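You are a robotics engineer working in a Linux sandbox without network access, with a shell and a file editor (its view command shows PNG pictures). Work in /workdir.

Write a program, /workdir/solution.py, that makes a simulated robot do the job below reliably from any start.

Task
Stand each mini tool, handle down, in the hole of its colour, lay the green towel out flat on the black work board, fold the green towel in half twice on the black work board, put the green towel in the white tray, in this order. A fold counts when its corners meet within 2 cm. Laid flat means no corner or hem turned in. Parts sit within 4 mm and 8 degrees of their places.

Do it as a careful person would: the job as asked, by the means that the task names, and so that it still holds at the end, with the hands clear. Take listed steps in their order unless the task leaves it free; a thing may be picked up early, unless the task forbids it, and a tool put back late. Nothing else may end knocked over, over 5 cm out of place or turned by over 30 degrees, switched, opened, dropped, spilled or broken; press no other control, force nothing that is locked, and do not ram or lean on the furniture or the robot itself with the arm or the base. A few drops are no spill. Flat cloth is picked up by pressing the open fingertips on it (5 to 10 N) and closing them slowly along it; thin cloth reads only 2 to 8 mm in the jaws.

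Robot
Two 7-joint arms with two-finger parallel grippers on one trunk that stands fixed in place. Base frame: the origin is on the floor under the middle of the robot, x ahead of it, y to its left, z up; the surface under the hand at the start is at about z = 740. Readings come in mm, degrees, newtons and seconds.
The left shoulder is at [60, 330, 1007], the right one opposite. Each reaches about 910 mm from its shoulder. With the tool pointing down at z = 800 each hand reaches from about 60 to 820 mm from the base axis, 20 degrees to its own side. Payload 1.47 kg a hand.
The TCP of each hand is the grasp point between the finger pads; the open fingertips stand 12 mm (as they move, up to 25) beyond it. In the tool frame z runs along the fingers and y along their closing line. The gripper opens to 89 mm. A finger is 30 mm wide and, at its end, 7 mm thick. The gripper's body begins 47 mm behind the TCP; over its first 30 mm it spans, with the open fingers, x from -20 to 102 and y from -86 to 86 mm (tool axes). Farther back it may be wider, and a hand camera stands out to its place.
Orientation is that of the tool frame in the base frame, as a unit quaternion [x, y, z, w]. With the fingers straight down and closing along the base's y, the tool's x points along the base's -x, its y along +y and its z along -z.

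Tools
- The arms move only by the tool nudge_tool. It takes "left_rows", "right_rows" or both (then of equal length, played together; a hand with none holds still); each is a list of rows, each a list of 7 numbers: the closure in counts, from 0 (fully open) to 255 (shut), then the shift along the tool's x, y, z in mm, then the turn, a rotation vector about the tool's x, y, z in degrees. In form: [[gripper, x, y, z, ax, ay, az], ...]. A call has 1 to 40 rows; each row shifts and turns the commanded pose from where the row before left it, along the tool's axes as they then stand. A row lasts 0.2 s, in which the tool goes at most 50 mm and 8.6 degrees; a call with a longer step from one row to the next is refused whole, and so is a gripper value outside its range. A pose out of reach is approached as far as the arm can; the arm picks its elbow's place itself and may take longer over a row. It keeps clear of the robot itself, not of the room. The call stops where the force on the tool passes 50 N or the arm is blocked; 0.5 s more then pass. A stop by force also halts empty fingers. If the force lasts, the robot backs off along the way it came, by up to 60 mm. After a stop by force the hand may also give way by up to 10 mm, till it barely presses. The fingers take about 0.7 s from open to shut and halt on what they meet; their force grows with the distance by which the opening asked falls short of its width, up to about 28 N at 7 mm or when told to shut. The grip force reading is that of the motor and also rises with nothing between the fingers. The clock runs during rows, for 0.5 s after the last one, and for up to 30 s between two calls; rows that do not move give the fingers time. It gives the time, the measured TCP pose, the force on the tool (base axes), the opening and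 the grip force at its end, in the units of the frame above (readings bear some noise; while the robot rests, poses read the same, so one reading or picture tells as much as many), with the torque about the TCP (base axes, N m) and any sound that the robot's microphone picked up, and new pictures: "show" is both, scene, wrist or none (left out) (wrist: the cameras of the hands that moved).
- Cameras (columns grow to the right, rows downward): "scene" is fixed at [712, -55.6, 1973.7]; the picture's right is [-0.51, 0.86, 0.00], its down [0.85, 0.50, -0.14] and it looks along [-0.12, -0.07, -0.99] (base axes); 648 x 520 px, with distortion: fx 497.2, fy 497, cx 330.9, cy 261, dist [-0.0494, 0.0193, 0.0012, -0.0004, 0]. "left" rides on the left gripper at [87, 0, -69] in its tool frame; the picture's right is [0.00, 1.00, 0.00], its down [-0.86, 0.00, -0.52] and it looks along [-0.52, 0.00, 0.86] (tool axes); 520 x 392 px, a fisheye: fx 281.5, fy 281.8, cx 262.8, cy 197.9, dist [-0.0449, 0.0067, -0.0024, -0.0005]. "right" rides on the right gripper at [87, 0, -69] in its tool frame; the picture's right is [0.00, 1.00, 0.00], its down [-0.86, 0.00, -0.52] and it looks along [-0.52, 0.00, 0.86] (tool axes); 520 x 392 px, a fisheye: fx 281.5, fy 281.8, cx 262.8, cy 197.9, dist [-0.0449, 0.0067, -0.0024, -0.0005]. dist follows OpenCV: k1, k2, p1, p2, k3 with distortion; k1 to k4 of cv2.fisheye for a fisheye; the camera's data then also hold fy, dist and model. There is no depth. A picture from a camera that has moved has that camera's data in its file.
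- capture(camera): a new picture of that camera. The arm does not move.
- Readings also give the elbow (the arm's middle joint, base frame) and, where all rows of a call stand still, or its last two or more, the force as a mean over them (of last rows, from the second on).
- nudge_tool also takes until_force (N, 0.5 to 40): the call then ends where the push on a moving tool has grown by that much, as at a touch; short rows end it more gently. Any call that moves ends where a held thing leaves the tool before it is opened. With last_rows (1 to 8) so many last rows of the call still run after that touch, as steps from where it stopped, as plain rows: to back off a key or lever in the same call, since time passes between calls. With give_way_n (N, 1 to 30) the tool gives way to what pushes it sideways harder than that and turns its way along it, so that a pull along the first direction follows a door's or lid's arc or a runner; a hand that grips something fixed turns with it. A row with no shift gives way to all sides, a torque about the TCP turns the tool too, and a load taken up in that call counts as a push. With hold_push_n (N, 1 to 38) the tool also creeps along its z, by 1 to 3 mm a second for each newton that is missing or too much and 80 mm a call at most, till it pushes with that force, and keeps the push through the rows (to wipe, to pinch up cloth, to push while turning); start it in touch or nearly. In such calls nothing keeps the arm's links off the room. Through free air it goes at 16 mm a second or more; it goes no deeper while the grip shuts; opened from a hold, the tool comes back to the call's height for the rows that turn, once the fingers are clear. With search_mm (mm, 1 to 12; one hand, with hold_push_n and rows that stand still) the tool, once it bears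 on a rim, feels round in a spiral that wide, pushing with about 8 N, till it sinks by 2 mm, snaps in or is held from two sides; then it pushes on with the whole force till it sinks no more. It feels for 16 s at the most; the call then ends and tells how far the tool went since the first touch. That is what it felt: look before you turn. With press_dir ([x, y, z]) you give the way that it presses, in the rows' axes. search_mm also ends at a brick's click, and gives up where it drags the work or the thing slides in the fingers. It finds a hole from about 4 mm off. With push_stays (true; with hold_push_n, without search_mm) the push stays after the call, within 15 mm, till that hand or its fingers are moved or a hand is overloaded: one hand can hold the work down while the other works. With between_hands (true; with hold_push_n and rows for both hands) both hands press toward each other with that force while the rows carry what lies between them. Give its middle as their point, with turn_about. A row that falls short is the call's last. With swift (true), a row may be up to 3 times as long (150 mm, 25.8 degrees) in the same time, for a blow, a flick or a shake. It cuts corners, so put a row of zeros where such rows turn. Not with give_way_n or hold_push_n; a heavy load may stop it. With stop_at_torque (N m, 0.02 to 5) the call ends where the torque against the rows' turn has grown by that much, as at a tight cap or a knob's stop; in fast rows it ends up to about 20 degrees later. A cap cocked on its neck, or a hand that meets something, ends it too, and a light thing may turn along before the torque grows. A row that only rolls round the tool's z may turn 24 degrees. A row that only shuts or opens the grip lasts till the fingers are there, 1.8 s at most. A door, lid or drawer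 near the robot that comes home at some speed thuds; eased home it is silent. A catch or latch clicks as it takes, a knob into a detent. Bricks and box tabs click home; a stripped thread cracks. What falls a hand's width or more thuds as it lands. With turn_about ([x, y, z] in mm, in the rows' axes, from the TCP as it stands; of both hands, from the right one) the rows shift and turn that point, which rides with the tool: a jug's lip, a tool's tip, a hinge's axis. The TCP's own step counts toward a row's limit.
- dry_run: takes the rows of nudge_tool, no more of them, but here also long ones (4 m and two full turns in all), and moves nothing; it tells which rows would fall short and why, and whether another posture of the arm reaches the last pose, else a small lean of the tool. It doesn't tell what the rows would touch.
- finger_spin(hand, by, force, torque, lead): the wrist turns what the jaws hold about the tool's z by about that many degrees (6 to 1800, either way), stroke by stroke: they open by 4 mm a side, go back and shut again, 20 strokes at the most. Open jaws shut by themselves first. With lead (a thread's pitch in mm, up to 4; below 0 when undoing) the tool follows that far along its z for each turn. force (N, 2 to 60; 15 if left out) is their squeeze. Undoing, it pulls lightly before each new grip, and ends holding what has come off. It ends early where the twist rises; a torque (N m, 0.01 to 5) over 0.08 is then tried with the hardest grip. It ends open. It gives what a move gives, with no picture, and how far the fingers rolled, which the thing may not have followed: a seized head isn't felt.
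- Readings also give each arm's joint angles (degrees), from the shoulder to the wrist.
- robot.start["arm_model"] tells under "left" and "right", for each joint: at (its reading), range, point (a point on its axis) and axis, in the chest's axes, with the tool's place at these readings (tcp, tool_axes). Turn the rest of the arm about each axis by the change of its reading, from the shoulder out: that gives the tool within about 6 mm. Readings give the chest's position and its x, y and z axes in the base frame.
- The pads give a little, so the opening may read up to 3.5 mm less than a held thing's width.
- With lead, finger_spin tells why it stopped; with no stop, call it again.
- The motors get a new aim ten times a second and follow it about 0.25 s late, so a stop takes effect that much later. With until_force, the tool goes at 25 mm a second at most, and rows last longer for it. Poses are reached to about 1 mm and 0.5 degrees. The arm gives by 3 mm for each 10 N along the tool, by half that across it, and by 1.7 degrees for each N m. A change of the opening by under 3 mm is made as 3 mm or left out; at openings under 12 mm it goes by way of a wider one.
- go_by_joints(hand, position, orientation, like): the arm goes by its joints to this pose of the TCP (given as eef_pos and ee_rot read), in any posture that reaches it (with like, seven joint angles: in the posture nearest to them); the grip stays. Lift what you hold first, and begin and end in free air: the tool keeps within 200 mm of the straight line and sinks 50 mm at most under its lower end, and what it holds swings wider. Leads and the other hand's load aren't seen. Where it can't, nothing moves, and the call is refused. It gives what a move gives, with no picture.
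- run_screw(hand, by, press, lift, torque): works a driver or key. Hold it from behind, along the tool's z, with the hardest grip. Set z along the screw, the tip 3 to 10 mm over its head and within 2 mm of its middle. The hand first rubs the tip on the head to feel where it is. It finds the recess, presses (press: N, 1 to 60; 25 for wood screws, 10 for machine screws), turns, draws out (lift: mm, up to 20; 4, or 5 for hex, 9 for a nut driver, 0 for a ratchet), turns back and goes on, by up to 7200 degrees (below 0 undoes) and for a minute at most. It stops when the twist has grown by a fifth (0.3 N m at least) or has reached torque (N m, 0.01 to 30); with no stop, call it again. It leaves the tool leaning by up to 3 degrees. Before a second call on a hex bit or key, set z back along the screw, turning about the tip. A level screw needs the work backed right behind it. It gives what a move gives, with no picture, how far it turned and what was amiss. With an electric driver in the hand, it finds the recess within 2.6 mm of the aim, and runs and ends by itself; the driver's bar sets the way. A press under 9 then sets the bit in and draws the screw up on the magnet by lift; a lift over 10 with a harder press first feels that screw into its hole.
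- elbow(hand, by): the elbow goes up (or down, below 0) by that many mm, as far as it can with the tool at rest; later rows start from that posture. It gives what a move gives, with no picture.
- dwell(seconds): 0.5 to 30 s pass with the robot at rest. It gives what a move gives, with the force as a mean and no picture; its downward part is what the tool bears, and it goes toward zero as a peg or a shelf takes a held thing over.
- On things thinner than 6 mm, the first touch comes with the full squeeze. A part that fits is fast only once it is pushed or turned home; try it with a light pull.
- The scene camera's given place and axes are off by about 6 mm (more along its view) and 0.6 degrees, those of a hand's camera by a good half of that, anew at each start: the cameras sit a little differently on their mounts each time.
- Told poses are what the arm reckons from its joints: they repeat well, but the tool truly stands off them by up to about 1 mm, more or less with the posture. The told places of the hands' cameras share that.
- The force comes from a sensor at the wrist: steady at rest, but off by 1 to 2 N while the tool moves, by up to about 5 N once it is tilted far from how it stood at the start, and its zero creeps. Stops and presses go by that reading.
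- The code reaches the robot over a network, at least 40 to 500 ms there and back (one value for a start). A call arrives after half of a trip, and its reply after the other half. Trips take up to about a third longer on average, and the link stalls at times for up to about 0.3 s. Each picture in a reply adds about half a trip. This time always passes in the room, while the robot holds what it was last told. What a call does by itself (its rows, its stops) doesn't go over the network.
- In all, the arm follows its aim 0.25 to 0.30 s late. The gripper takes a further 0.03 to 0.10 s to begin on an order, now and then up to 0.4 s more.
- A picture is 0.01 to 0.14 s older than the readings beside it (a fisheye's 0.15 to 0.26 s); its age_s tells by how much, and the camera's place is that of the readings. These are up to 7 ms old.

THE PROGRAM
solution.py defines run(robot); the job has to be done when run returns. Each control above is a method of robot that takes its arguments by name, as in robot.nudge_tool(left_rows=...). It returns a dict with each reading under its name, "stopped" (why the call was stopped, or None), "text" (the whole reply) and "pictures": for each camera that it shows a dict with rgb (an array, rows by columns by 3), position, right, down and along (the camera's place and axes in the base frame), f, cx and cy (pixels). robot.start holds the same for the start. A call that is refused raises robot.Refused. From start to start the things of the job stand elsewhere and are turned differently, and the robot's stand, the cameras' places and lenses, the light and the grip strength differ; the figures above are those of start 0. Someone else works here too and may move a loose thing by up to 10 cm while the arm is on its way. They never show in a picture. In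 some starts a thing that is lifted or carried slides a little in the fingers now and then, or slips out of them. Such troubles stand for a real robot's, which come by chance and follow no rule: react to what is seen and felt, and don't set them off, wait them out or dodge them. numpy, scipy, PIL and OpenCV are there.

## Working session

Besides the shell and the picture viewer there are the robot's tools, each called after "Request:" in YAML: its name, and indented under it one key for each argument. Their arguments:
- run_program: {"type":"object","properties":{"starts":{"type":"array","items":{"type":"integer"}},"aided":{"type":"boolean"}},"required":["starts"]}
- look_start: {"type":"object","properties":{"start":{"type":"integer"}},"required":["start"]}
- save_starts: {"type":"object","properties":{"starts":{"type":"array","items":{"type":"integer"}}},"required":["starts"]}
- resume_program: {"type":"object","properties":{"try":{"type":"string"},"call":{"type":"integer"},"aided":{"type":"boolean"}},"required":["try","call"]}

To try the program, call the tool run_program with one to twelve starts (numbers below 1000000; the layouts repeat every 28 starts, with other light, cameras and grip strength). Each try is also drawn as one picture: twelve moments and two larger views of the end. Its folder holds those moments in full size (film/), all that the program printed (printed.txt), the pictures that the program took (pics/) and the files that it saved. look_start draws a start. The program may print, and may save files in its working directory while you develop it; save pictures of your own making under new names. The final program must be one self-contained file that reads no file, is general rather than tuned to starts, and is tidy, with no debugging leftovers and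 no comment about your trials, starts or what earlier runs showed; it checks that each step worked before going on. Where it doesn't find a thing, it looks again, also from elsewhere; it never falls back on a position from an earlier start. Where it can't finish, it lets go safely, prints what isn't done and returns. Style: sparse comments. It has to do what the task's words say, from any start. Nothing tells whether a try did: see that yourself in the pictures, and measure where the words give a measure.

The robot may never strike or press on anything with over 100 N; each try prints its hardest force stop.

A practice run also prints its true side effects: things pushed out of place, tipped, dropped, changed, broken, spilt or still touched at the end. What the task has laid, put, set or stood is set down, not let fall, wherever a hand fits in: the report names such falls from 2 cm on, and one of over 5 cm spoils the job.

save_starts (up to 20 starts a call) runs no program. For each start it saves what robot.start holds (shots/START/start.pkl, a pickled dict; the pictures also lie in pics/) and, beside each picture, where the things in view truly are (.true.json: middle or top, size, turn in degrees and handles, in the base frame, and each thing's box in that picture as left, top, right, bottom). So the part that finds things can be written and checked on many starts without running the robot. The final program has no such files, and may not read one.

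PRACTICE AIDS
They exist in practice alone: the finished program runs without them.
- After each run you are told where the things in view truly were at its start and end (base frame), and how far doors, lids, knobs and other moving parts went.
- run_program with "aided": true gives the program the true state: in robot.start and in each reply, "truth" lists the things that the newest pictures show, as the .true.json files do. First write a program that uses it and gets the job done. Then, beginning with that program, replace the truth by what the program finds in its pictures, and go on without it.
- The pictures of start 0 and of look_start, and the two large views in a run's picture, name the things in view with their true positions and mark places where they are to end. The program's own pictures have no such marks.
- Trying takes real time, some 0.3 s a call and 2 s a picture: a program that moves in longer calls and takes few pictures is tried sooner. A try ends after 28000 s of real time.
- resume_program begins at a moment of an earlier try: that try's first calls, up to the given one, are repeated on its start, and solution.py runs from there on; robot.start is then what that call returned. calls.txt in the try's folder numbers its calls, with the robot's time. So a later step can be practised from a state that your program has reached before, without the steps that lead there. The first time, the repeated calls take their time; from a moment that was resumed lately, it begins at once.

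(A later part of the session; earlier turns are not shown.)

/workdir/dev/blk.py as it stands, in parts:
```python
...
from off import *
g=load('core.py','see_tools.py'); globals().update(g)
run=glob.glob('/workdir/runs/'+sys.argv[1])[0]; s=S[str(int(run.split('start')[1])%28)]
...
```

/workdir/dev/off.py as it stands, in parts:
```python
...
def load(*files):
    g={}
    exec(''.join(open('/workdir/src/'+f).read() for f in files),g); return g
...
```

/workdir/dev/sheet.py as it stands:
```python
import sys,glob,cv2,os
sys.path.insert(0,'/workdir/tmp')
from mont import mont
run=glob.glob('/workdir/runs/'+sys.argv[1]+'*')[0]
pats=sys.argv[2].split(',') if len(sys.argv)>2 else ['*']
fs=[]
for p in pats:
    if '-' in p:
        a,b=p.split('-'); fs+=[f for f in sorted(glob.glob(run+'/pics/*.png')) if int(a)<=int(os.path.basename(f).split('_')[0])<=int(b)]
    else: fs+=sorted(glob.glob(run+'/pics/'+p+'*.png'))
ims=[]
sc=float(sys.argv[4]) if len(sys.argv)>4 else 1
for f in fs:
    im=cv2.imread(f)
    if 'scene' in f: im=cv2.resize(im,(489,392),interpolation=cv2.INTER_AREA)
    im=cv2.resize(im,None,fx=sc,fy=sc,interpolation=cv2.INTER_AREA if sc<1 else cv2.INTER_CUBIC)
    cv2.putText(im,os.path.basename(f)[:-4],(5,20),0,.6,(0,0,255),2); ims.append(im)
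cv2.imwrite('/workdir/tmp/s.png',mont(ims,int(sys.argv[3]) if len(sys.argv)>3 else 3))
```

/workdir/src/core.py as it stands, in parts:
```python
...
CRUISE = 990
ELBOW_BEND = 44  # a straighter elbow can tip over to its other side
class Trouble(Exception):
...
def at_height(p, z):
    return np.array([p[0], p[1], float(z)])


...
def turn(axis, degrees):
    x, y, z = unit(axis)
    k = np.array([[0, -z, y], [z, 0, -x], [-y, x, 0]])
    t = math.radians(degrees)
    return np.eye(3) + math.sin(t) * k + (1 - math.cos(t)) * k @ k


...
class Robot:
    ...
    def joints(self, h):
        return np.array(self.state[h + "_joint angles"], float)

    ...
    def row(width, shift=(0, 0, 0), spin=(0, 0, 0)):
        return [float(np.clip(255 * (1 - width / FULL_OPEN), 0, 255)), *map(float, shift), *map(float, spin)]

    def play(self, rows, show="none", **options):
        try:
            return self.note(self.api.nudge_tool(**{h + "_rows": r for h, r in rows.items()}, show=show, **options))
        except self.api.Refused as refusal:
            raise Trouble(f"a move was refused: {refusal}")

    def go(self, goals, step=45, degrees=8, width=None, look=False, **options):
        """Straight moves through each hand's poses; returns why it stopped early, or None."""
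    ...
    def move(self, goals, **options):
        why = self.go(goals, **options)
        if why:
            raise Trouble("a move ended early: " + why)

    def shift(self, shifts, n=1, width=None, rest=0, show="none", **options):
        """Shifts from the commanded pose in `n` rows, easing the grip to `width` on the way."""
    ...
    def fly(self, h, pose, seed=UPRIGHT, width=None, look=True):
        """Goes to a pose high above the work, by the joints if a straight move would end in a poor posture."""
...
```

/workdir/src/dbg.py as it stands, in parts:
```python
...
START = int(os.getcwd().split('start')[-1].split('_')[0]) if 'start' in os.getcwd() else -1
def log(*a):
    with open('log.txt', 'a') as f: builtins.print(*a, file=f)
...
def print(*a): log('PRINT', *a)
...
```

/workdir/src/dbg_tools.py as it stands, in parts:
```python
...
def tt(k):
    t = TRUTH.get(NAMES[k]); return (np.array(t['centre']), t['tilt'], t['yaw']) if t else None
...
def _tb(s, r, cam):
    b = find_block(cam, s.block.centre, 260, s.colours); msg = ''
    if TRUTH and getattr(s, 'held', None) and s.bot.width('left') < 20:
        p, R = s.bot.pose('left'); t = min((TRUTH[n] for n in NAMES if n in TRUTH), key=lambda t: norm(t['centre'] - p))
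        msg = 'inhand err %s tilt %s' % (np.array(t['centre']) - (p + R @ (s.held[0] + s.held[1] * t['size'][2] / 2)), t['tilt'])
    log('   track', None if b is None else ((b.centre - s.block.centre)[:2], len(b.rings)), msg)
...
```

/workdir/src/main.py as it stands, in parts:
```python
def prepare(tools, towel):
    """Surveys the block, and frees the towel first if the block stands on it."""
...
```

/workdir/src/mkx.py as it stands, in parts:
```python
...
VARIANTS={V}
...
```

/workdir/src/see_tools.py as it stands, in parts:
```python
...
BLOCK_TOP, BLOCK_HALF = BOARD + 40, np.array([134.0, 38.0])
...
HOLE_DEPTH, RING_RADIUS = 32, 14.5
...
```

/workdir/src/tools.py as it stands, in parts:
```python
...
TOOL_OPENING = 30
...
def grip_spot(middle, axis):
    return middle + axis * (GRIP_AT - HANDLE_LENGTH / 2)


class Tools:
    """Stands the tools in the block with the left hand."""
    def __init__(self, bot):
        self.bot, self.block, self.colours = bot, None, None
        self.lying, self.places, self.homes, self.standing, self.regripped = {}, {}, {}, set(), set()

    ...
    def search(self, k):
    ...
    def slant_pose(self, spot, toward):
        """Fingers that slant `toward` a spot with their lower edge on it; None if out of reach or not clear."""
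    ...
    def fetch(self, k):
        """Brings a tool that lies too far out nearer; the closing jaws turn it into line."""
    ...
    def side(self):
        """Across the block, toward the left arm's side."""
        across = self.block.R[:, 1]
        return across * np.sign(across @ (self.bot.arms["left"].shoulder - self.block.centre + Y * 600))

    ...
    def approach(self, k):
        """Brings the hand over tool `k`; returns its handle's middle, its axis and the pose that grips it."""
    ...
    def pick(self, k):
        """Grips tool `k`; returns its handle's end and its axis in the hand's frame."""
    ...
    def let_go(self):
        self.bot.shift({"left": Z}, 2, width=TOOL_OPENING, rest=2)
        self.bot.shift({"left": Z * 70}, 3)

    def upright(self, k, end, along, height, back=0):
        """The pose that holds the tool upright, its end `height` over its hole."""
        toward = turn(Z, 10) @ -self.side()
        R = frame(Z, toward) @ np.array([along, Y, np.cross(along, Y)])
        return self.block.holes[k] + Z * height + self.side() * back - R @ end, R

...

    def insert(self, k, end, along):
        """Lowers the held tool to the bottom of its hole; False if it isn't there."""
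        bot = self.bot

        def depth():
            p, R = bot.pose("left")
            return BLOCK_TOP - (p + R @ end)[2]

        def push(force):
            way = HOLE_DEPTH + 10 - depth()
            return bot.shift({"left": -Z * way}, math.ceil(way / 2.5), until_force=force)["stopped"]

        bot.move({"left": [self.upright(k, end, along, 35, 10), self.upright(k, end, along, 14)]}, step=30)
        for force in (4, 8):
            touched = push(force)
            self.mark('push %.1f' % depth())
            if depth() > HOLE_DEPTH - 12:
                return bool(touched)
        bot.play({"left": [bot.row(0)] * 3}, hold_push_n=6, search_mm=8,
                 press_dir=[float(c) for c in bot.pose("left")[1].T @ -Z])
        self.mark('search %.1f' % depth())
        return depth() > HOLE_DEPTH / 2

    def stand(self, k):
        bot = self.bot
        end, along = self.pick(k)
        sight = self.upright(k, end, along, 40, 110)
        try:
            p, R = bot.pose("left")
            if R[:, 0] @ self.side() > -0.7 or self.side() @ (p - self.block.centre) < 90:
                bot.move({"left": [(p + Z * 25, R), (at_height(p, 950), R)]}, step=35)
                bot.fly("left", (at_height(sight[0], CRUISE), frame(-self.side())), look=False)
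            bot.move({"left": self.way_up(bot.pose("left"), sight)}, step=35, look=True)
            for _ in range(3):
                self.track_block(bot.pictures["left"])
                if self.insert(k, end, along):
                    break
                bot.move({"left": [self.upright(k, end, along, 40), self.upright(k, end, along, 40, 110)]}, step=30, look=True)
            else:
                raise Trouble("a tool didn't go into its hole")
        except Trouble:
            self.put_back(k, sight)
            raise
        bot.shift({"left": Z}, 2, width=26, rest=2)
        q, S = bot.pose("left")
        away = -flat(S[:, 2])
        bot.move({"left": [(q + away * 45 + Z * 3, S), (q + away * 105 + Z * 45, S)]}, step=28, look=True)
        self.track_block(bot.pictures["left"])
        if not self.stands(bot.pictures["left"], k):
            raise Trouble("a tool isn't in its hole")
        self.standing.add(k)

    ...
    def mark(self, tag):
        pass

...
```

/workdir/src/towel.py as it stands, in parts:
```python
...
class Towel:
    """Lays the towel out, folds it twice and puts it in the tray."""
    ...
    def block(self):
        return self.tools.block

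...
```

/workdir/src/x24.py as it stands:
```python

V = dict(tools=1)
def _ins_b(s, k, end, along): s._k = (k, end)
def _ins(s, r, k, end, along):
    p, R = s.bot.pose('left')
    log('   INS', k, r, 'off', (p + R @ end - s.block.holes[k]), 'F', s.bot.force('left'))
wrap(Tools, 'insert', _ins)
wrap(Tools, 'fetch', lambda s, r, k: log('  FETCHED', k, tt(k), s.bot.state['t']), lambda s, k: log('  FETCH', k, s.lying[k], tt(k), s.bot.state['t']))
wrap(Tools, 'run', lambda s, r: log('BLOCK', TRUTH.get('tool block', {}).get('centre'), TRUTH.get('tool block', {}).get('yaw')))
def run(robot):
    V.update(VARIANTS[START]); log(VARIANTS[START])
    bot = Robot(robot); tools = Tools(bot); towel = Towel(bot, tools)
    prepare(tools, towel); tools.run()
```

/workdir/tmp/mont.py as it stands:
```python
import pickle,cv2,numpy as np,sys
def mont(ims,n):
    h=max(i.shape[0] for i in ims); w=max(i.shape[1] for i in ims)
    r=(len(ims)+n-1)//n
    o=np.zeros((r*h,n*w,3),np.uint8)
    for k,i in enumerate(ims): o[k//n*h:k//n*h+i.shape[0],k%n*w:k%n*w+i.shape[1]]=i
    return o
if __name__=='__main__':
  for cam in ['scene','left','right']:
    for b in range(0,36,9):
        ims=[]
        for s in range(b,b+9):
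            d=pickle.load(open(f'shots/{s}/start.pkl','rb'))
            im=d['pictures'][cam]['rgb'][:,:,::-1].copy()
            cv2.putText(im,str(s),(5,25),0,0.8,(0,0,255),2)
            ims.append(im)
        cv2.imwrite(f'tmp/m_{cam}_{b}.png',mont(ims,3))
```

```bash
cd /workdir; for s in 346 349 306 352 353 354; do echo == $s; grep -E "survey|INS|inhand|push|search|PRINT|FETCH|MOVED mini|MOVED tool|SHORT|Error" runs/055_start$s/log.txt | sed 's/  */ /g; s/track (array(//; s/inhand err//' | cut -c1-150 | tr '\n' '|' | sed 's/INS[^|]*|/&\n/g'; done
```

```text
== 346
survey t 36.0 [639.3 94.3 789. ] 0.28 true [640.0, 93.0, 769.0] 0.0 err [ 4.7 -1.2 -2.5 0.3 -0.7 -0.3] [-2.1 -1.2 -6.3 -0.1 0.1 -0.3] missing []| [-1.5, 0.3]), 5)  [1.7 0.8 4.5] tilt 1| push 4.9 [-1.7 -3.6 1.8]| push 4.9 [-1.6 -3.8 2.1]| search 36.9 [-2.1 -3.7 1.8]| INS 6 True off [ -1.2 -3.5 -36.9] F [-2.1 -3.7 1.8]|
 [ 0.1, -0.1]), 4)  [1.1 0.5 5.7] tilt 0| push 6.5 [-1.7 -3.8 1.8]| push 6.6 [-2. -3.8 1.8]| search 38.6 [-2. -3.5 1.8]| INS 4 True off [ 1.2 -4.3 -38.6] F [-2. -3.5 1.8]|
 [-1.4, 0. ]), 4)  [1.5 0.5 5.2] tilt 1| push 10.0 [-1.8 -5.3 0.3]| push 37.9 [-1.4 -5.9 2.4]| INS 2 True off [ -0.4 -1. -37.9] F [-1.4 -5.9 2.4]|
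 [-0.6, 0.9]), 6)  [ 0.7 -0.1 4.4] tilt 1| push 37.3 [-1.8 -3.3 2. ]| INS 0 True off [ 0.1 0.4 -37.3] F [-1.8 -3.3 2. ]|
 [ 0.8, -0.2]), 7)  [2.4 1.4 6.4] tilt 0| push 6.9 [-1.8 -3.6 1.7]| push 6.9 [-1.7 -3.6 2.2]| search 38.7 [-2.1 -4. 2. ]| INS 7 True off [ 1. -4.8 -38.7] F [-2.1 -4. 2. ]|
 [0.3, 0.5]), 5)  [1.7 2.1 5.4] tilt 0| push 18.2 [-1.1 -5.9 0. ]| push 38.1 [-2.9 -6.1 5.9]| INS 5 False off [ 0.7 -1.7 -38.1] F [-2.9 -6.1 5.9]|
 [0., 0.]), 6)  [1. 1.9 5.3] tilt 0| push 21.6 [-1.4 -5.9 0.2]| INS 5 True off [ -0.4 -1.6 -21.6] F [-1.4 -5.9 0.2]|
 [-0.1, 0.3]), 5)  [1.1 0.1 0.6] tilt 2| push 13.9 [-1.1 -5.6 0. ]| push 33.7 [-1.7 -6. 0.8]| INS 3 True off [ 0.7 -2. -33.7] F [-1.7 -6. 0.8]|
 [0.2, 0.9]), 4)  [ 1.1 -0.6 4.6] tilt 1| push 37.1 [-1.5 -4.5 2.4]| INS 1 True off [ 0.5 0. -37.1] F [-1.5 -4.5 2.4]|
== 349
survey t 33.6 [639.6 92.2 789. ] -0.06 true [640.0, 93.0, 769.0] 0.0 err [-0.9 0.1 -1.3 -0.4 0.4 -0.3] [ 0.9 0.7 0.9 0. -0.1 -0.1] missing [3]| [-0.5, -0.7]), 5)  [-0.2 0.6 -0.5] tilt 0| push 31.8 [-0.2 0. -0.1]| INS 6 True off [ -0.2 0.2 -31.8] F [-0.2 0. -0.1]|
 [ 0.6, -1.3]), 4)  [-0.2 0.3 -0.4] tilt 0| push 32.3 [0.1 0.5 0.4]| INS 4 True off [ -0.2 -0.1 -32.3] F [0.1 0.5 0.4]|
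 [ 1.4, -1.3]), 4)  [ 0.3 0.4 -1.7] tilt 0| push 30.6 [0. 0.4 0.3]| INS 2 True off [ -0.3 0.1 -30.6] F [0. 0.4 0.3]|
 [-0.2, 1. ]), 5)  [ 0.1 0.6 -0.2] tilt 0| push 4.2 [-1.4 1.8 -0.7]| push 3.3 [-0.4 0.3 -0.2]| MOVED tool block [-3. 3. 0.] t 155.7 hand [-112.6 3.9 50.3]| search 32.3 [-7.4 4.1 6.6]| INS 0 True off [ -3.4 5.9 -32.3] F [-7.4 4.1 6.6]|
 [-0. , 0.1]), 7)  [0.3 0.4 0.1] tilt 0| push 3.5 [-0.2 0.6 -0.4]| push 32.2 [0.1 0. 0.7]| INS 7 True off [ 0.9 0.5 -32.2] F [0.1 0. 0.7]|
 [0. , 0.2]), 5)  [-0.3 1.8 -0.1] tilt 0| push 30.6 [0. 0.3 0.7]| INS 5 True off [ -0.2 0.7 -30.6] F [0. 0.3 0.7]|
 [0.2, 0. ]), 4)  [-0.2 0.2 -0.3] tilt 0| push 32.2 [-0.2 0.1 0.3]| INS 3 True off [ -0.1 0.1 -32.2] F [-0.2 0.1 0.3]|
 [0.2, 0.5]), 3)  [ 0.6 -0.2 -0.1] tilt 0| push 3.6 [ 0.1 0.5 -0.1]| push 31.7 [0.4 0.5 0.4]| INS 1 True off [ -0. 0.1 -31.7] F [0.4 0.5 0.4]|
== 306
survey t 33.6 [639.3 -7.4 789. ] -0.44 true [640.0, -7.0, 769.0] 0.0 err [ 1. -4.2 -0.6 -0.1 0.1 0.2] [ 1.6 -1.1 5.6 0.1 -0.2 0.1] missing []| [ 0.6, -0.2]), 6)  [0.2 2.6 1.5] tilt 0| push 33.5 [3.5 0.2 1.9]| INS 6 True off [ 0.1 -0.3 -33.5] F [3.5 0.2 1.9]|
 [ 0.9, -0.8]), 5)  [0.6 2.4 2. ] tilt 0| push 33.7 [ 4.1 -0.4 1.9]| INS 4 True off [ 0.2 -0.3 -33.7] F [ 4.1 -0.4 1.9]|
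 [0.4, 0.8]), 5)  [0.2 2.4 0.8] tilt 0| push 32.7 [3.9 0.5 2.1]| INS 2 True off [ -0.2 0.4 -32.7] F [3.9 0.5 2.1]|
 [ 0.7, -0.3]), 5)  [1.2 2.1 2. ] tilt 1| push 33.4 [3.4 0.2 1.4]| INS 0 True off [ 0.3 -0.9 -33.4] F [3.4 0.2 1.4]|
 [-0.5, 2.1]), 7)  [0.3 2.4 1.1] tilt 0| push 4.7 [2.9 1.1 1.1]| push 5.9 [2.5 0.4 0.8]| search 33.4 [3.8 0.3 2. ]| INS 7 True off [ -0.1 0.6 -33.4] F [3.8 0.3 2. ]|
 [-0.3, 1.8]), 5)  [-0. 3.4 1.6] tilt 0| push 4.5 [3.2 0.8 1. ]| push 5.5 [2.9 1. 0.3]| MOVED tool block [-4. 8. 0.] t 208.0 hand [45. 35.4 48.7]| search 33.6 [-1.9 -2.3 7.9]| INS 5 True off [ -4.3 9.2 -33.6] F [-1.9 -2.3 7.9]|
 MOVED mini spade [1. 4. 0.] t 209.5 hand [ 21.4 -96.1 58.6]| MOVED mini spade [-3. 26. 0.] t 211.7 hand [ 7.4 -19.1 103.1]| [-0.5, -0. ]), 4)  [ 1. 2.6 -0.5] tilt 1| push 12.2 [ 3.8 -0.7 0. ]| push 31.2 [3.7 0.4 2.3]| INS 3 True off [ -0.9 -0.7 -31.2] F [3.7 0.4 2.3]|
 [ 0.2, -0.4]), 3)  [ 1. 1.5 -0.7] tilt 1| push 31.0 [ 2.4 -1.7 1.9]| INS 1 True off [ -0.1 -1.3 -31. ] F [ 2.4 -1.7 1.9]|
== 352
survey t 33.8 [640. -6. 789.] -0.13 true [640.0, -7.0, 769.0] 0.0 err [-0.1 -1.4 4.6 0.1 0.1 -0.1] [ 3.3 2.5 -1.2 -0.1 0.2 0.1] missing []| [0.3, 0.3]), 5)  [ 0.3 -0.1 4.5] tilt 0| push 35.9 [ 0.1 -0.3 0.5]| INS 6 True off [ -0. -0.2 -35.9] F [ 0.1 -0.3 0.5]|
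 [0.1, 0.1]), 4)  [-0.2 0.4 3.3] tilt 0| push 31.1 [ 0.1 -0.2 -0.7]| INS 4 True off [ 0.5 -0.2 -31.1] F [ 0.1 -0.2 -0.7]|
 [ 0.3, -0.1]), 4)  [-0.1 1.2 2.8] tilt 0| push 34.6 [-0.3 -1. 0.8]| INS 2 True off [ -0.1 -1.3 -34.6] F [-0.3 -1. 0.8]|
 [0.7, 0.1]), 6)  [0. 0.1 0.2] tilt 3| push 3.3 [ 0.8 -1. -0.2]| push 32.2 [ 1.6 -1.6 0.6]| INS 0 True off [ -0.8 -1.5 -32.2] F [ 1.6 -1.6 0.6]|
 [-0.5, 0.8]), 7)  [-0.4 0. 3.5] tilt 0| push 35.4 [ 0.3 -0.7 0.4]| INS 7 True off [ -0.3 -0.1 -35.4] F [ 0.3 -0.7 0.4]|
 [-0.5, 0.6]), 6)  [-0.3 2.2 -1. ] tilt 1| push 31.1 [-0.5 -2.3 1. ]| INS 5 True off [ -0.3 -1.3 -31.1] F [-0.5 -2.3 1. ]|
 [-0.7, 0.6]), 4)  [-0. 0.1 2.8] tilt 0| push 35.2 [ 0.2 -0.3 0.4]| INS 3 True off [ -1. -0.2 -35.2] F [ 0.2 -0.3 0.4]|
 [-0.3, 0.4]), 3)  [-0.3 -0.1 2.8] tilt 0| push 34.8 [ 0.2 -0.9 0.5]| INS 1 True off [ -0.5 0.4 -34.8] F [ 0.2 -0.9 0.5]|
== 353
survey t 36.7 [640.4 92.5 789. ] -0.10 true [640.0, 93.0, 769.0] 0.0 err [-2.4 -1. 2.3 -0.1 0.1 0. ] [ 5.3 2. -6.4 0. 0.1 0.3] missing []| [0.3, 0.8]), 5)  [ 0.2 -0.2 1.7] tilt 0| push 33.9 [0.2 0.1 1.1]| INS 6 True off [ -0.3 -0.3 -33.9] F [0.2 0.1 1.1]|
 [0.1, 0. ]), 5)  [-0.5 0.4 2.1] tilt 0| push 34.5 [0.1 0. 0.7]| INS 4 True off [ -0.4 0.2 -34.5] F [0.1 0. 0.7]|
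 [ 0.6, -0.1]), 5)  [-0.2 -0.3 0.7] tilt 0| push 33.1 [0.2 0.6 1. ]| INS 2 True off [ -0.6 -0.6 -33.1] F [0.2 0.6 1. ]|
 [ 0.3, -0.4]), 6)  [ 0.2 -0.1 1.3] tilt 0| push 33.4 [-0.1 0.4 1. ]| INS 0 True off [ -1. -0.3 -33.4] F [-0.1 0.4 1. ]|
 [-0.1, -0. ]), 7)  [-0.5 0.7 1.8] tilt 0| push 33.8 [0.1 0.4 0.9]| INS 7 True off [ -1.1 -0.1 -33.8] F [0.1 0.4 0.9]|
 [0.2, 0.3]), 6)  [-0.1 2.2 1.1] tilt 0| push 33.2 [-0.1 0. 1.1]| INS 5 True off [ 0.7 0.3 -33.2] F [-0.1 0. 1.1]|
 [0.4, 0. ]), 5)  [-0.8 0.6 1.8] tilt 0| push 33.5 [0.1 0.5 1.1]| INS 3 True off [ -0. 0.2 -33.5] F [0.1 0.5 1.1]|
 [ 0.7, -0.4]), 4)  [0.1 0.1 1.6] tilt 0| push 33.9 [ 0.2 -0.2 0.9]| INS 1 True off [ -0.6 0.3 -33.9] F [ 0.2 -0.2 0.9]|
== 354
survey t 34.6 [639.4 93.2 789. ] 0.28 true [640.0, 93.0, 769.0] 0.0 err [-2.4 -0.9 4.2 -0.2 -0.1 -0.1] [ 0.8 -2. 8.2 0.1 -0.1 0. ] missing []| [-1. , -0.6]), 5)  [-0.5 -0.1 0.7] tilt 0| push 33.1 [ 0.1 -0.3 0.6]| INS 6 True off [ -0.1 0.4 -33.1] F [ 0.1 -0.3 0.6]|
 [-0.2, -0.7]), 4)  [-0.1 -0.1 1.5] tilt 0| push 33.8 [ 0. -0.3 0.7]| INS 4 True off [ 0.1 1.2 -33.8] F [ 0. -0.3 0.7]|
 [0.3, 0. ]), 5)  [ 0.3 -0.4 0.7] tilt 0| push 32.7 [ 0.8 -0.1 0.5]| INS 2 True off [ -0.5 0.7 -32.7] F [ 0.8 -0.1 0.5]|
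 [0.2, 0.1]), 6)  [ 0.2 -0.1 0.2] tilt 0| push 32.5 [ 0.2 -0.2 0.6]| INS 0 True off [ -0.4 -0.2 -32.5] F [ 0.2 -0.2 0.6]|
 [-0.9, -0.8]), 7)  [-0.3 -0.2 2. ] tilt 0| push 33.7 [ 0.3 -0.4 0.4]| INS 7 True off [ -0.2 0.1 -33.7] F [ 0.3 -0.4 0.4]|
 [-0.5, -1. ]), 6)  [-0.5 0.8 0.9] tilt 0| push 33.0 [ 0.3 -0.3 0.7]| INS 5 True off [ 0.4 0.1 -33. ] F [ 0.3 -0.3 0.7]|
 [-0.1, -0.5]), 5)  [-0.4 -0.4 1.2] tilt 0| push 33.5 [ 0.1 -0.3 0.5]| INS 3 True off [ 1. 0.4 -33.5] F [ 0.1 -0.3 0.5]|
 [ 0.3, -0.3]), 3)  [-0.3 -0.5 1.1] tilt 0| push 33.5 [ 0.5 -0.1 0.4]| INS 1 True off [ -0.2 -0.1 -33.5] F [ 0.5 -0.1 0.4]|
```

```bash
cd /workdir; sed -n 60,78p runs/055_start306/calls.txt | awk '{printf "%s:%s ",$1,$2}'; ls runs/055_start306/pics | grep left.png | tr '\n' ' '; grep -n -B8 -A6 "MOVED mini spade" runs/055_start306/log.txt | grep -v "tube end" | cut -c1-200; ls runs/055_start306/film; python3 dev/sheet.py 055_start306 082-104 4 0.7
```

```text
60:173.6 61:178.1 62:182.0 63:183.8 64:186.3 65:187.8 66:208.0 67:209.5 68:211.7 69:215.6 70:217.0 71:221.5 72:225.4 73:228.0 74:231.3 75:234.2 76:236.5 77:238.7 78:242.6 000_left.png 003_left.png 004_left.png 005_left.png 007_left.png 012_left.png 023_left.png 026_left.png 028_left.png 034_left.png 035_left.png 038_left.png 040_left.png 046_left.png 047_left.png 050_left.png 052_left.png 058_left.png 059_left.png 062_left.png 063_left.png 069_left.png 070_left.png 073_left.png 074_left.png 082_left.png 083_left.png 086_left.png 087_left.png 095_left.png 096_left.png 098_left.png 100_left.png 106_left.png 107_left.png 108_left.png 110_left.png 112_left.png 116_left.png 121_left.png 43-   inplace True ['0.010 1.99', '0.026 1.67']
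44- pick 5 end [-61.6   0.   23.3] w 14.5 q [  4.  32.  19. 108. -19.  44. -56.] true (array([573., 132., 758.]), 90, 180.0)
45-   track (array([-0.3,  1.8]), 5) inhand err [-0.   3.4  1.6] tilt 0
46-   push 4.5 [3.2 0.8 1. ]
47-   push 5.5 [2.9 1.  0.3]
48-   MOVED tool block [-4.  8.  0.] t 208.0 hand [45.  35.4 48.7]
49-   search 33.6 [-1.9 -2.3  7.9]
50-   INS 5 True off [ -4.3   9.2 -33.6] F [-1.9 -2.3  7.9]
51:   MOVED mini spade [1. 4. 0.] t 209.5 hand [ 21.4 -96.1  58.6]
52:   MOVED mini spade [-3. 26.  0.] t 211.7 hand [  7.4 -19.1 103.1]
53-   track (array([-0.,  0.]), 8) 
54-   stood 5 t 211.7 (array([684.,  20., 825.]), 0, -79.0) real 380
55-   inplace True ['0.003 2.02', '0.002 1.55']
56- pick 3 end [-61.3   0.   22.9] w 14.5 q [ -5.  22.  30. 127. -22.  37. -50.] true (array([486., 130., 756.]), 90, 180.0)
57-   track (array([-0.5, -0. ]), 4) inhand err [ 1.   2.6 -0.5] tilt 1
58-   push 12.2 [ 3.8 -0.7  0. ]
00_0s.png
01_19s.png
02_38s.png
03_58s.png
04_77s.png
05_96s.png
06_108s.png
07_131s.png
08_155s.png
09_184s.png
10_234s.png
11_271s.png
```

View /workdir/tmp/s.png

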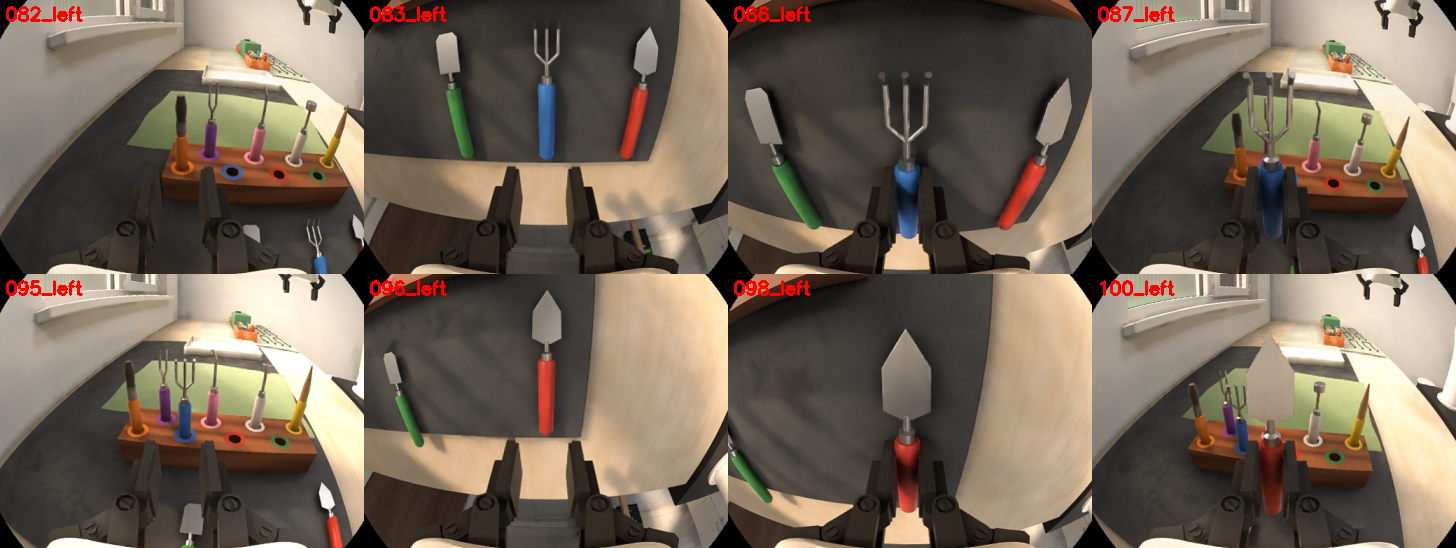

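```bash
cd /workdir/src; python3 - <<'E'
s=open('tools.py').read()
a=s.index('    def insert(self'); b=s.index('    def stand(self')
s=s[:a]+'''    def insert(self, k, end, along):
        """Lowers the held tool to the bottom of its hole, feeling around if it meets the rim; False if it doesn't go in."""
        bot = self.bot

        def depth():
            p, R = bot.pose("left")
            return BLOCK_TOP - (p + R @ end)[2]

        def push(force):
            way = HOLE_DEPTH + 14 - depth()
            bot.shift({"left": -Z * way}, math.ceil(way / 2.5), until_force=force)
            self.mark('push %.1f' % depth())
            return depth() > HOLE_DEPTH / 2

        def probe(offset):
            here = bot.pose("left")[0] + Z * 8
            bot.move({"left": [(here, R), (at_height(p + offset, here[2]), R)]})
            if not push(5):
                return False
            self.aim += offset / 2
            return True

        p, R = self.upright(k, end, along, 14)
        bot.move({"left": [self.upright(k, end, along, 35, 10), (p, R)]}, step=30)
        if not (push(4) or push(8) or any(probe(turn(Z, angle) @ self.side() * 3) for angle in (180, 0, 120, 300, 240, 60))):
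            bot.play({"left": [bot.row(0)] * 3}, hold_push_n=4, search_mm=10, press_dir=[float(c) for c in R.T @ -Z])
            self.mark('search %.1f' % depth())
        if HOLE_DEPTH / 2 < depth() < HOLE_DEPTH - 2:
            push(9)
        return depth() > HOLE_DEPTH - 10

'''+s[b:]
s=s.replace("return self.block.holes[k] + Z * height + self.side() * back - R @ end, R","return self.block.holes[k] + self.aim + Z * height + self.side() * back - R @ end, R")
s=s.replace("self.bot, self.block, self.colours = bot, None, None\n","self.bot, self.block, self.colours, self.aim = bot, None, None, np.zeros(3)\n")
open('tools.py','w').write(s)
E
cat > x25.py <<'E'

def place_far(tools, k, x, y, yaw):
    bot = tools.bot; arm = bot.arms['left']
    middle, axis, _ = tools.approach(k)
    sg = 1 if axis[1] < 0 else -1
    p, R = tools.slant_pose(grip_spot(middle, axis), axis * sg)
    arm.limits[3, 0] = 22
    while True:
        pose = tools.slant_pose(np.array([x, y, 756.]), turn(Z, yaw) @ -Y)
        if pose: break
        x -= 5
    arm.limits[3, 0] = ELBOW_BEND
    q, S = pose
    bot.move({"left": [(p + Z * 80, R), (p + Z * 20, R)]}, step=30)
    bot.shift({"left": -Z * 36}, 20, until_force=2.5)
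    bot.shift({"left": Z * 1.5}); bot.shift({"left": 0 * Z}, 4, width=0, rest=2)
    bot.go({"left": [(p + Z * 50, R), (q + Z * 30, S), (q + Z * 15, S)]}, step=25)
    bot.shift({"left": -Z * 20}, 12, until_force=2.5)
    bot.shift({"left": Z}, 2, width=TOOL_OPENING, rest=2)
    bot.go({"left": [(q + Z * 25, S), (q + Z * 90 - X * 90, S)]}, look=True)
    tools.lying[k] = None
    log('PLACED', x, y, yaw, tt(k), bot.joints('left').round())
_fp = Tools.fetch_pose
def _fp2(s, m, a):
    r = _fp(s, m, a); log('  twist', r[1], 'head out' if r[0][1][:, 0] @ a > 0 else 'head in'); return r
Tools.fetch_pose = _fp2
def run(robot):
    V.update(VARIANTS[START]); log(VARIANTS[START])
    bot = Robot(robot); tools = Tools(bot); towel = Towel(bot, tools)
    prepare(tools, towel)
    tools.stand(6); tools.stand(4)
    for x, dy, yaw in V['far']:
        place_far(tools, 2, x, 230 + V['s'] + dy, yaw)
    tools.stand(2)
E
echo '{"352":{"far":[[860,0,30],[880,20,45],[860,0,0]]},"346":{"far":[[880,0,30],[860,-20,-10],[860,10,5]]},"306":{"far":[[850,-30,20],[870,30,120],[850,0,10]]},"305":{"far":[[870,0,20],[880,0,120],[880,0,140]]}}' > v.json
python3 mkx.py v.json core.py dbg.py see_tools.py tools.py dbg_tools.py see_towel.py towel.py dbg_towel.py main.py x24.py x25.py; python3 -c "
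import json;S=json.load(open('S.json'));print(S)"
```

```text
built [352, 346, 306, 305]
{'0': 0, '1': 0, '2': 0, '3': -50, '4': 0, '5': 100, '6': 0, '7': 0, '8': 0, '9': 0, '10': 0, '11': 0, '12': -100, '13': 0, '14': -100, '15': -50, '16': -100, '17': 0, '18': 0, '19': -50, '20': 0, '21': 0, '22': 0, '23': 0, '24': 50, '25': 50, '26': -100, '27': 50, '28': 0, '29': 0, '30': 0, '31': -50, '32': 0, '33': 100, '34': 0, '35': 0, '36': 0, '37': 0, '38': 0, '39': 0}
```

Request:
run_program:
  starts: [352,346,306,305]
  aided: true

```text
start 352: the program ran to its end; ended at 256 s after 98 calls; force stops 0; side effects: none; picture: runs/056_start352/film.png
truly, at the start (base frame, mm): mini trowel middle [485.0, 130.0, 756.0], turned 179.0 degrees; mini dibber middle [529.0, 134.0, 756.0], turned 179.0 degrees; mini rake middle [573.0, 132.0, 758.0], turned 179.0 degrees; mini brush middle [617.0, 136.0, 756.0], turned 178.0 degrees; mini spade middle [661.0, 133.0, 756.0], turned 179.0 degrees; mini lifter middle [705.0, 133.0, 756.0], turned 179.0 degrees; mini tamper middle [749.0, 137.0, 756.0], turned 179.0 degrees; mini pick middle [793.0, 132.0, 756.0], turned 180.0 degrees; green towel middle [664.0, -220.0, 750.0], its own corners [[437.0, -80.0, 750.0], [459.0, -380.0, 752.0], [881.0, -354.0, 750.0], [859.0, -54.0, 750.0]], 100% lying open; black work board top [725.0, -235.0, 749.0], turned -90.0 degrees; tray top [625.0, -560.0, 753.0], turned -90.0 degrees; black work board middle [725.0, -235.0, 744.0], turned -90.0 degrees; tool block middle [640.0, -7.0, 769.0], turned 0.0 degrees; white tray middle [625.0, -560.0, 764.0], turned -90.0 degrees
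truly, at the end (base frame, mm): mini trowel middle [485.0, 130.0, 756.0], turned 179.0 degrees; mini dibber middle [529.0, 134.0, 756.0], turned 179.0 degrees; mini rake middle [573.0, 132.0, 758.0], turned 179.0 degrees; mini brush middle [617.0, 136.0, 756.0], turned 178.0 degrees; mini spade middle [661.0, 133.0, 756.0], turned 179.0 degrees; mini lifter middle [721.0, -22.0, 824.0], turned -80.0 degrees; mini tamper middle [592.0, -22.0, 819.0], turned -96.0 degrees; mini pick middle [656.0, -23.0, 825.0], turned -92.0 degrees; green towel middle [664.0, -220.0, 750.0], its own corners [[437.0, -80.0, 750.0], [459.0, -380.0, 752.0], [881.0, -354.0, 750.0], [859.0, -54.0, 750.0]], 100% lying open; black work board top [725.0, -235.0, 749.0], turned -90.0 degrees; tray top [625.0, -560.0, 753.0], turned -90.0 degrees; tool block middle [640.0, -7.0, 769.0], turned 0.0 degrees; black work board middle [725.0, -235.0, 744.0], turned -90.0 degrees; white tray middle [625.0, -560.0, 764.0], turned -90.0 degrees
truly, parts that move: light switch rocker turns from -7 (shut) to 7 (open) degrees: 7 at the start, 7 to 7 on the way, 7 at the end

start 346: the program ran to its end; ended at 184 s after 68 calls; force stops 0; side effects: none; picture: runs/056_start346/film.png
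truly, at the start (base frame, mm): mini trowel middle [485.0, 230.0, 756.0], turned 179.0 degrees; mini dibber middle [529.0, 234.0, 756.0], turned 179.0 degrees; mini rake middle [573.0, 232.0, 758.0], turned 179.0 degrees; mini brush middle [617.0, 236.0, 756.0], turned 178.0 degrees; mini spade middle [661.0, 234.0, 756.0], turned 179.0 degrees; mini lifter middle [705.0, 233.0, 756.0], turned 179.0 degrees; mini tamper middle [749.0, 238.0, 756.0], turned 179.0 degrees; mini pick middle [793.0, 232.0, 756.0], turned 180.0 degrees; green towel middle [663.0, -121.0, 750.0], its own corners [[440.0, 25.0, 750.0], [454.0, -275.0, 752.0], [876.0, -260.0, 750.0], [863.0, 40.0, 750.0]], 100% lying open; black work board top [725.0, -135.0, 749.0], turned -90.0 degrees; tray top [625.0, -460.0, 753.0], turned -90.0 degrees; white tray middle [625.0, -460.0, 764.0], turned -90.0 degrees; black work board middle [725.0, -135.0, 744.0], turned -90.0 degrees
truly, at the end (base frame, mm): mini trowel middle [485.0, 230.0, 756.0], turned 179.0 degrees; mini dibber middle [529.0, 234.0, 756.0], turned 179.0 degrees; mini rake middle [573.0, 232.0, 758.0], turned 179.0 degrees; mini brush middle [617.0, 236.0, 756.0], turned 178.0 degrees; mini spade middle [661.0, 234.0, 756.0], turned 179.0 degrees; mini lifter middle [721.0, 81.0, 824.0], turned -79.0 degrees; mini tamper middle [750.0, 205.0, 756.0], turned 169.0 degrees; mini pick middle [657.0, 79.0, 825.0], turned -81.0 degrees; green towel middle [663.0, -121.0, 750.0], its own corners [[440.0, 25.0, 750.0], [454.0, -275.0, 752.0], [876.0, -260.0, 750.0], [863.0, 40.0, 750.0]], 100% lying open; black work board top [725.0, -135.0, 749.0], turned -90.0 degrees; tray top [625.0, -460.0, 753.0], turned -90.0 degrees;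 tool block middle [640.0, 95.0, 769.0], turned 1.0 degrees; white tray middle [625.0, -460.0, 764.0], turned -90.0 degrees; black work board middle [725.0, -135.0, 744.0], turned -90.0 degrees; light switch rocker middle [1033.0, 300.0, 1143.0], turned to 7.0 degrees (shut -7.0, open 7.0); tube end middle [377.0, -719.0, 755.0], turned 37.0 degrees
truly, parts that move: light switch rocker turns from -7 (shut) to 7 (open) degrees: 7 at the start, 7 to 7 on the way, 7 at the end

start 306: the program ran to its end; ended at 251 s after 99 calls; force stops 0; side effects: none; picture: runs/056_start306/film.png
truly, at the start (base frame, mm): mini trowel middle [485.0, 130.0, 756.0], turned 179.0 degrees; mini dibber middle [529.0, 134.0, 756.0], turned 179.0 degrees; mini rake middle [573.0, 132.0, 758.0], turned 179.0 degrees; mini brush middle [617.0, 136.0, 756.0], turned 178.0 degrees; mini spade middle [661.0, 134.0, 756.0], turned 179.0 degrees; mini lifter middle [705.0, 133.0, 756.0], turned 179.0 degrees; mini tamper middle [749.0, 138.0, 756.0], turned 179.0 degrees; mini pick middle [793.0, 132.0, 756.0], turned 180.0 degrees; green towel middle [659.0, -216.0, 750.0], its own corners [[454.0, -46.0, 750.0], [434.0, -346.0, 752.0], [855.0, -378.0, 750.0], [875.0, -79.0, 750.0]], 100% lying open; black work board top [725.0, -235.0, 749.0], turned -90.0 degrees; tray top [625.0, -560.0, 753.0], turned -90.0 degrees; tool block middle [640.0, -7.0, 769.0], turned 0.0 degrees; black work board middle [725.0, -235.0, 744.0], turned -90.0 degrees
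truly, at the end (base frame, mm): mini trowel middle [485.0, 130.0, 756.0], turned 179.0 degrees; mini dibber middle [529.0, 134.0, 756.0], turned 179.0 degrees; mini rake middle [573.0, 132.0, 758.0], turned 179.0 degrees; mini brush middle [617.0, 136.0, 756.0], turned 178.0 degrees; mini spade middle [661.0, 134.0, 756.0], turned 179.0 degrees; mini lifter middle [719.0, -22.0, 824.0], turned -80.0 degrees; mini tamper middle [592.0, -22.0, 819.0], turned 158.0 degrees; mini pick middle [656.0, -21.0, 825.0], turned -93.0 degrees; green towel middle [659.0, -216.0, 750.0], its own corners [[454.0, -46.0, 750.0], [434.0, -346.0, 752.0], [855.0, -378.0, 750.0], [875.0, -79.0, 750.0]], 100% lying open; black work board top [725.0, -235.0, 749.0], turned -90.0 degrees; tray top [625.0, -560.0, 753.0], turned -90.0 degrees; tool block middle [640.0, -6.0, 769.0], turned 0.0 degrees; black work board middle [725.0, -235.0, 744.0], turned -90.0 degrees; white tray middle [625.0, -560.0, 764.0], turned -90.0 degrees
truly, parts that move: light switch rocker turns from -7 (shut) to 7 (open) degrees: 7 at the start, 7 to 7 on the way, 7 at the end

start 305: the program ran to its end; ended at 118 s after 41 calls; force stops 0; side effects: none; picture: runs/056_start305/film.png
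truly, at the start (base frame, mm): mini trowel middle [485.0, 280.0, 756.0], turned 179.0 degrees; mini dibber middle [529.0, 284.0, 756.0], turned 179.0 degrees; mini rake middle [573.0, 282.0, 758.0], turned 179.0 degrees; mini brush middle [617.0, 286.0, 756.0], turned 178.0 degrees; mini spade middle [661.0, 284.0, 756.0], turned 179.0 degrees; mini lifter middle [705.0, 283.0, 756.0], turned 179.0 degrees; mini tamper middle [749.0, 288.0, 756.0], turned 179.0 degrees; mini pick middle [793.0, 282.0, 756.0], turned 180.0 degrees; green towel middle [614.0, -86.0, 749.0], its own corners [[399.0, 70.0, 741.0], [399.0, -230.0, 742.0], [821.0, -235.0, 750.0], [821.0, 65.0, 750.0]], 100% lying open; black work board top [725.0, -85.0, 749.0], turned -90.0 degrees; tray top [625.0, -410.0, 753.0], turned -90.0 degrees; tool block middle [640.0, 143.0, 769.0], turned 0.0 degrees; white tray middle [625.0, -410.0, 764.0], turned -90.0 degrees; black work board middle [725.0, -85.0, 744.0], turned -90.0 degrees
truly, at the end (base frame, mm): mini trowel middle [485.0, 280.0, 756.0], turned 179.0 degrees; mini dibber middle [529.0, 284.0, 756.0], turned 179.0 degrees; mini rake middle [573.0, 282.0, 758.0], turned 179.0 degrees; mini brush middle [617.0, 286.0, 756.0], turned 178.0 degrees; mini spade middle [661.0, 284.0, 756.0], turned 179.0 degrees; mini lifter middle [720.0, 128.0, 824.0], turned -79.0 degrees; mini tamper middle [834.0, 276.0, 756.0], turned -162.0 degrees; mini pick middle [655.0, 128.0, 825.0], turned -83.0 degrees; green towel middle [614.0, -86.0, 749.0], its own corners [[399.0, 70.0, 741.0], [399.0, -230.0, 742.0], [821.0, -235.0, 750.0], [821.0, 65.0, 750.0]], 100% lying open; black work board top [725.0, -85.0, 749.0], turned -90.0 degrees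; tray top [625.0, -410.0, 753.0], turned -90.0 degrees; tool block middle [640.0, 143.0, 769.0], turned 0.0 degrees; white tray middle [625.0, -410.0, 764.0], turned -90.0 degrees; tube end middle [377.0, -669.0, 755.0], turned 37.0 degrees; tube end middle [333.0, -669.0, 755.0], turned 48.0 degrees; black work board middle [725.0, -85.0, 744.0], turned -90.0 degrees
```

```bash
cd /workdir; for s in 352 346 306 305; do echo == $s; grep -vE "tube end|inplace|survey|track \(" runs/056_start$s/log.txt | sed 's/  */ /g; s/array//g' | grep -v "MOVED mini tamper" | cut -c1-170 | tail -n +10; done
```

```text
== 352
 INS 4 True off [ 0.8 0.9 -35.5] F [-0.1 -0.5 0.4]
 stood 4 t 92.9 (([656., -23., 825.]), 0, -92.0) real 279
PLACED 860 130 30 (([862., 127., 756.]), 90, -152.0) [-13. 47. 31. 85. 30. 28. -80.]
 FETCH 2 (([853.6, 146. , 756. ]), ([ 0.5, -0.9, -0. ])) (([862., 127., 756.]), 90, -152.0) 118.5
 twist 10 head out
 fetch held [ 0.2 -0.8 -0.5]
 FETCHED 2 (([705., 142., 756.]), 90, 178.0) 145.6
PLACED 880 150 45 (([885., 145., 756.]), 90, -136.0) [-15. 47. 34. 90. 22. 14. -64.]
 FETCH 2 (([871.9, 160.5, 756. ]), ([ 0.7, -0.7, -0. ])) (([885., 145., 756.]), 90, -136.0) 172.4
 twist 10 head out
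 fetch held [ 0.4 -0.4 0.7]
 FETCHED 2 (([706., 140., 756.]), 90, 179.0) 197.8
PLACED 785 130 0 (([782., 125., 756.]), 90, 179.0) [-28. 52. 47. 84. 12. 52. -93.]
 pick 2 end [-61.2 0. 26.2] w 14.8 q [ 18. 66. -1. 48. -6. 57. -69.] true (([781., 125., 757.]), 90, 180.0)
 push 34.8 [ 0.2 -0.4 0.7]
 INS 2 True off [ -0.1 -0.6 -34.8] F [ 0.2 -0.4 0.7]
 stood 2 t 256.1 (([592., -22., 819.]), 0, -96.0) real 781
== 346
 push 9.5 [-1.9 -5.6 1.3]
 push 39.0 [-1.9 -5.9 1.5]
 INS 4 True off [ -0.2 -1.6 -39. ] F [-1.9 -5.9 1.5]
 stood 4 t 100.8 (([657., 79., 825.]), 0, -81.0) real 292
PLACED 865 230 30 (([869., 229., 756.]), 90, -151.0) [-25. 48. 34. 84. 29. 35. -87.]
 FETCH 2 (([860. , 249.4, 756. ]), ([ 0.5, -0.9, -0. ])) (([869., 229., 756.]), 90, -151.0) 126.5
 twist 10 head out
 fetch held [-0.8 -1.2 1.1]
 FETCHED 2 (([706., 240., 756.]), 90, 178.0) 148.7
PLACED 750 210 -10 (([750., 205., 756.]), 90, 169.0) [ -38. 54. 50. 83. 7. 65. -102.]
Traceback (most recent call last):
 File "solution.py", line 1644, in run
 try: _run(robot)
 ~~~~^^^^^^^
 File "solution.py", line 1638, in run
 place_far(tools, 2, x, 230 + V['s'] + dy, yaw)
 ~~~~~~~~~^^^^^^^^^^^^^^^^^^^^^^^^^^^^^^^^^^^^^
 File "solution.py", line 1611, in place_far
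 p, R = tools.slant_pose(grip_spot(middle, axis), axis * sg)
 ^^^^
TypeError: cannot unpack non-iterable NoneType object

PRINT CRASH
== 306
 INS 4 True off [ 0.3 -0.2 -33.5] F [3.7 0.3 2.1]
 stood 4 t 92.0 (([656., -22., 825.]), 0, -93.0) real 278
PLACED 840 100 20 (([839., 102., 756.]), 90, -160.0) [-21. 53. 44. 84. 14. 33. -78.]
 FETCH 2 (([832.6, 118.2, 756. ]), ([ 0.4, -0.9, -0. ])) (([839., 102., 756.]), 90, -160.0) 118.4
 twist 10 head out
 fetch held [1.9 0.1 1. ]
 FETCHED 2 (([707., 143., 756.]), 90, 178.0) 144.2
PLACED 870 160 120 (([760., 112., 757.]), 90, -173.0) [ 66. 71. -68. 85. 42. 30. 36.]
PLACED 815 130 10 (([813., 129., 756.]), 90, -169.0) [-26. 52. 45. 84. 14. 44. -87.]
 FETCH 2 (([810.2, 147.8, 756. ]), ([ 0.2, -1. , -0. ])) (([813., 129., 756.]), 90, -169.0) 202.9
 twist 10 head out
 fetch held [ 1.3 -0.2 0.6]
 FETCHED 2 (([708., 142., 756.]), 90, 179.0) 224.6
 pick 2 end [-61.8 0. 23.1] w 14.5 q [ 15. 54. 4. 67. -7. 60. -71.] true (([709., 142., 756.]), 90, 179.0)
 push 22.2 [ 3.4 -1.5 0.4]
 push 35.1 [ 3.3 -1.7 1.5]
 INS 2 True off [ -0.3 -0.2 -35.1] F [ 3.3 -1.7 1.5]
 stood 2 t 251.3 (([592., -22., 819.]), 0, 158.0) real 773
== 305
 INS 4 True off [ -0.2 0.1 -35.5] F [ 0.1 -0.3 0.7]
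 stood 4 t 87.0 (([655., 128., 825.]), 0, -83.0) real 257
PLACED 835 280 20 (([834., 276., 756.]), 90, -162.0) [-34. 49. 37. 83. 24. 48. -95.]
Traceback (most recent call last):
 File "solution.py", line 1644, in run
 try: _run(robot)
 ~~~~^^^^^^^
 File "solution.py", line 1638, in run
 place_far(tools, 2, x, 230 + V['s'] + dy, yaw)
 ~~~~~~~~~^^^^^^^^^^^^^^^^^^^^^^^^^^^^^^^^^^^^^
 File "solution.py", line 1611, in place_far
 p, R = tools.slant_pose(grip_spot(middle, axis), axis * sg)
 ^^^^
TypeError: cannot unpack non-iterable NoneType object

PRINT CRASH
```

```bash
cd /workdir; grep -A14 "FETCHED" runs/056_start306/log.txt | grep -v "tube end" | head -16 | cut -c1-160; cd src; cat > x26.py <<'E'

def reverse(tools, k):
    bot = tools.bot
    tools.pick(k); p, R = bot.pose('left'); del tools.homes[k]
    S = turn(Z, 180) @ R
    bot.move({"left": [(at_height(p, 950), R)]})
    bot.fly("left", (at_height(p - X * 60, CRUISE), S), look=False)
    bot.move({"left": [(at_height(p, 900), S), (p + Z * 15, S)]})
    bot.shift({"left": -Z * 20}, 12, until_force=2.5); tools.let_go(); log('REVERSED', tt(k))
def forced(tools, k, sg, twist):
    def fp(s, middle, axis):
        line = axis * sg
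        pose = s.slant_pose(grip_spot(middle, axis), turn(Z, twist) @ line)
        log('  forced', sg, twist, pose is not None)
        if not pose: raise Trouble('no')
        return pose, abs(twist)
    Tools.fetch_pose = fp
    try:
        for _ in range(2):
            tools.lying[k] = tools.lying[k] or tools.search(k)
            tools.fetch(k)
            if tools.lying[k] is None: break
    except Trouble as t: log('TROUBLE', t)
    Tools.fetch_pose = _fp2
def run(robot):
    V.update(VARIANTS[START]); log(VARIANTS[START])
    bot = Robot(robot); tools = Tools(bot); towel = Towel(bot, tools)
    prepare(tools, towel)
    if V.get('rev'): reverse(tools, 6)
    tools.stand(6)
    k = V['k']
    if k == 2: tools.stand(4)
    for x, dy, yaw, sg, twist in V['far']:
        place_far(tools, k, x, 230 + V['s'] + dy, yaw)
        forced(tools, k, sg, twist)
    tools.stand(k)
E
python3 - <<'E'
s=open('/workdir/src/x25.py').read()
s=s.replace("    p, R = tools.slant_pose(grip_spot(middle, axis), axis * sg)\n    arm.limits[3, 0] = 22\n","    arm.limits[3, 0] = 22\n    p, R = tools.slant_pose(grip_spot(middle, axis), axis * sg)\n")
open('/workdir/src/x25.py','w').write(s)
E
echo '{"352":{"k":2,"rev":1,"far":[[860,0,30,1,50],[850,0,90,1,-50]]},"346":{"k":2,"rev":1,"far":[[850,0,20,1,40],[860,20,80,1,30]]},"313":{"k":4,"rev":1,"far":[[860,0,40,1,50],[860,0,60,1,30]]}}' > v.json
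python3 mkx.py v.json core.py dbg.py see_tools.py tools.py dbg_tools.py see_towel.py towel.py dbg_towel.py main.py x24.py x25.py x26.py
```

```text
  FETCHED 2 (array([707., 143., 756.]), 90, 178.0) 144.2
   track (array([-0.2, -0. ]), 8) 
   MOVED mini tamper [ 53. -31.   1.] t 151.4 hand [-51.7  39.4  42.3]
PLACED 870 160 120 (array([760., 112., 757.]), 90, -173.0) [ 66.  71. -68.  85.  42.  30.  36.]
   track (array([-0.4, -0.1]), 8) 
PLACED 815 130 10 (array([813., 129., 756.]), 90, -169.0) [-26.  52.  45.  84.  14.  44. -87.]
   track (array([-0.2, -0.1]), 8) 
  FETCH 2 (array([810.2, 147.8, 756. ]), array([ 0.2, -1. , -0. ])) (array([813., 129., 756.]), 90, -169.0) 202.9
  twist 10 head out
   fetch held [ 1.3 -0.2  0.6]
  FETCHED 2 (array([708., 142., 756.]), 90, 179.0) 224.6
   track (array([-0.,  0.]), 8) 
   inplace True ['0.001 1.91', '0.020 1.82']
 pick 2 end [-61.8   0.   23.1] w 14.5 q [ 15.  54.   4.  67.  -7.  60. -71.] true (array([709., 142., 756.]), 90, 179.0)
   track (array([ 0.9, -1.5]), 5) inhand err [0.5 2.4 3.7] tilt 0
   push 22.2 [ 3.4 -1.5  0.4]
built [352, 346, 313]
```

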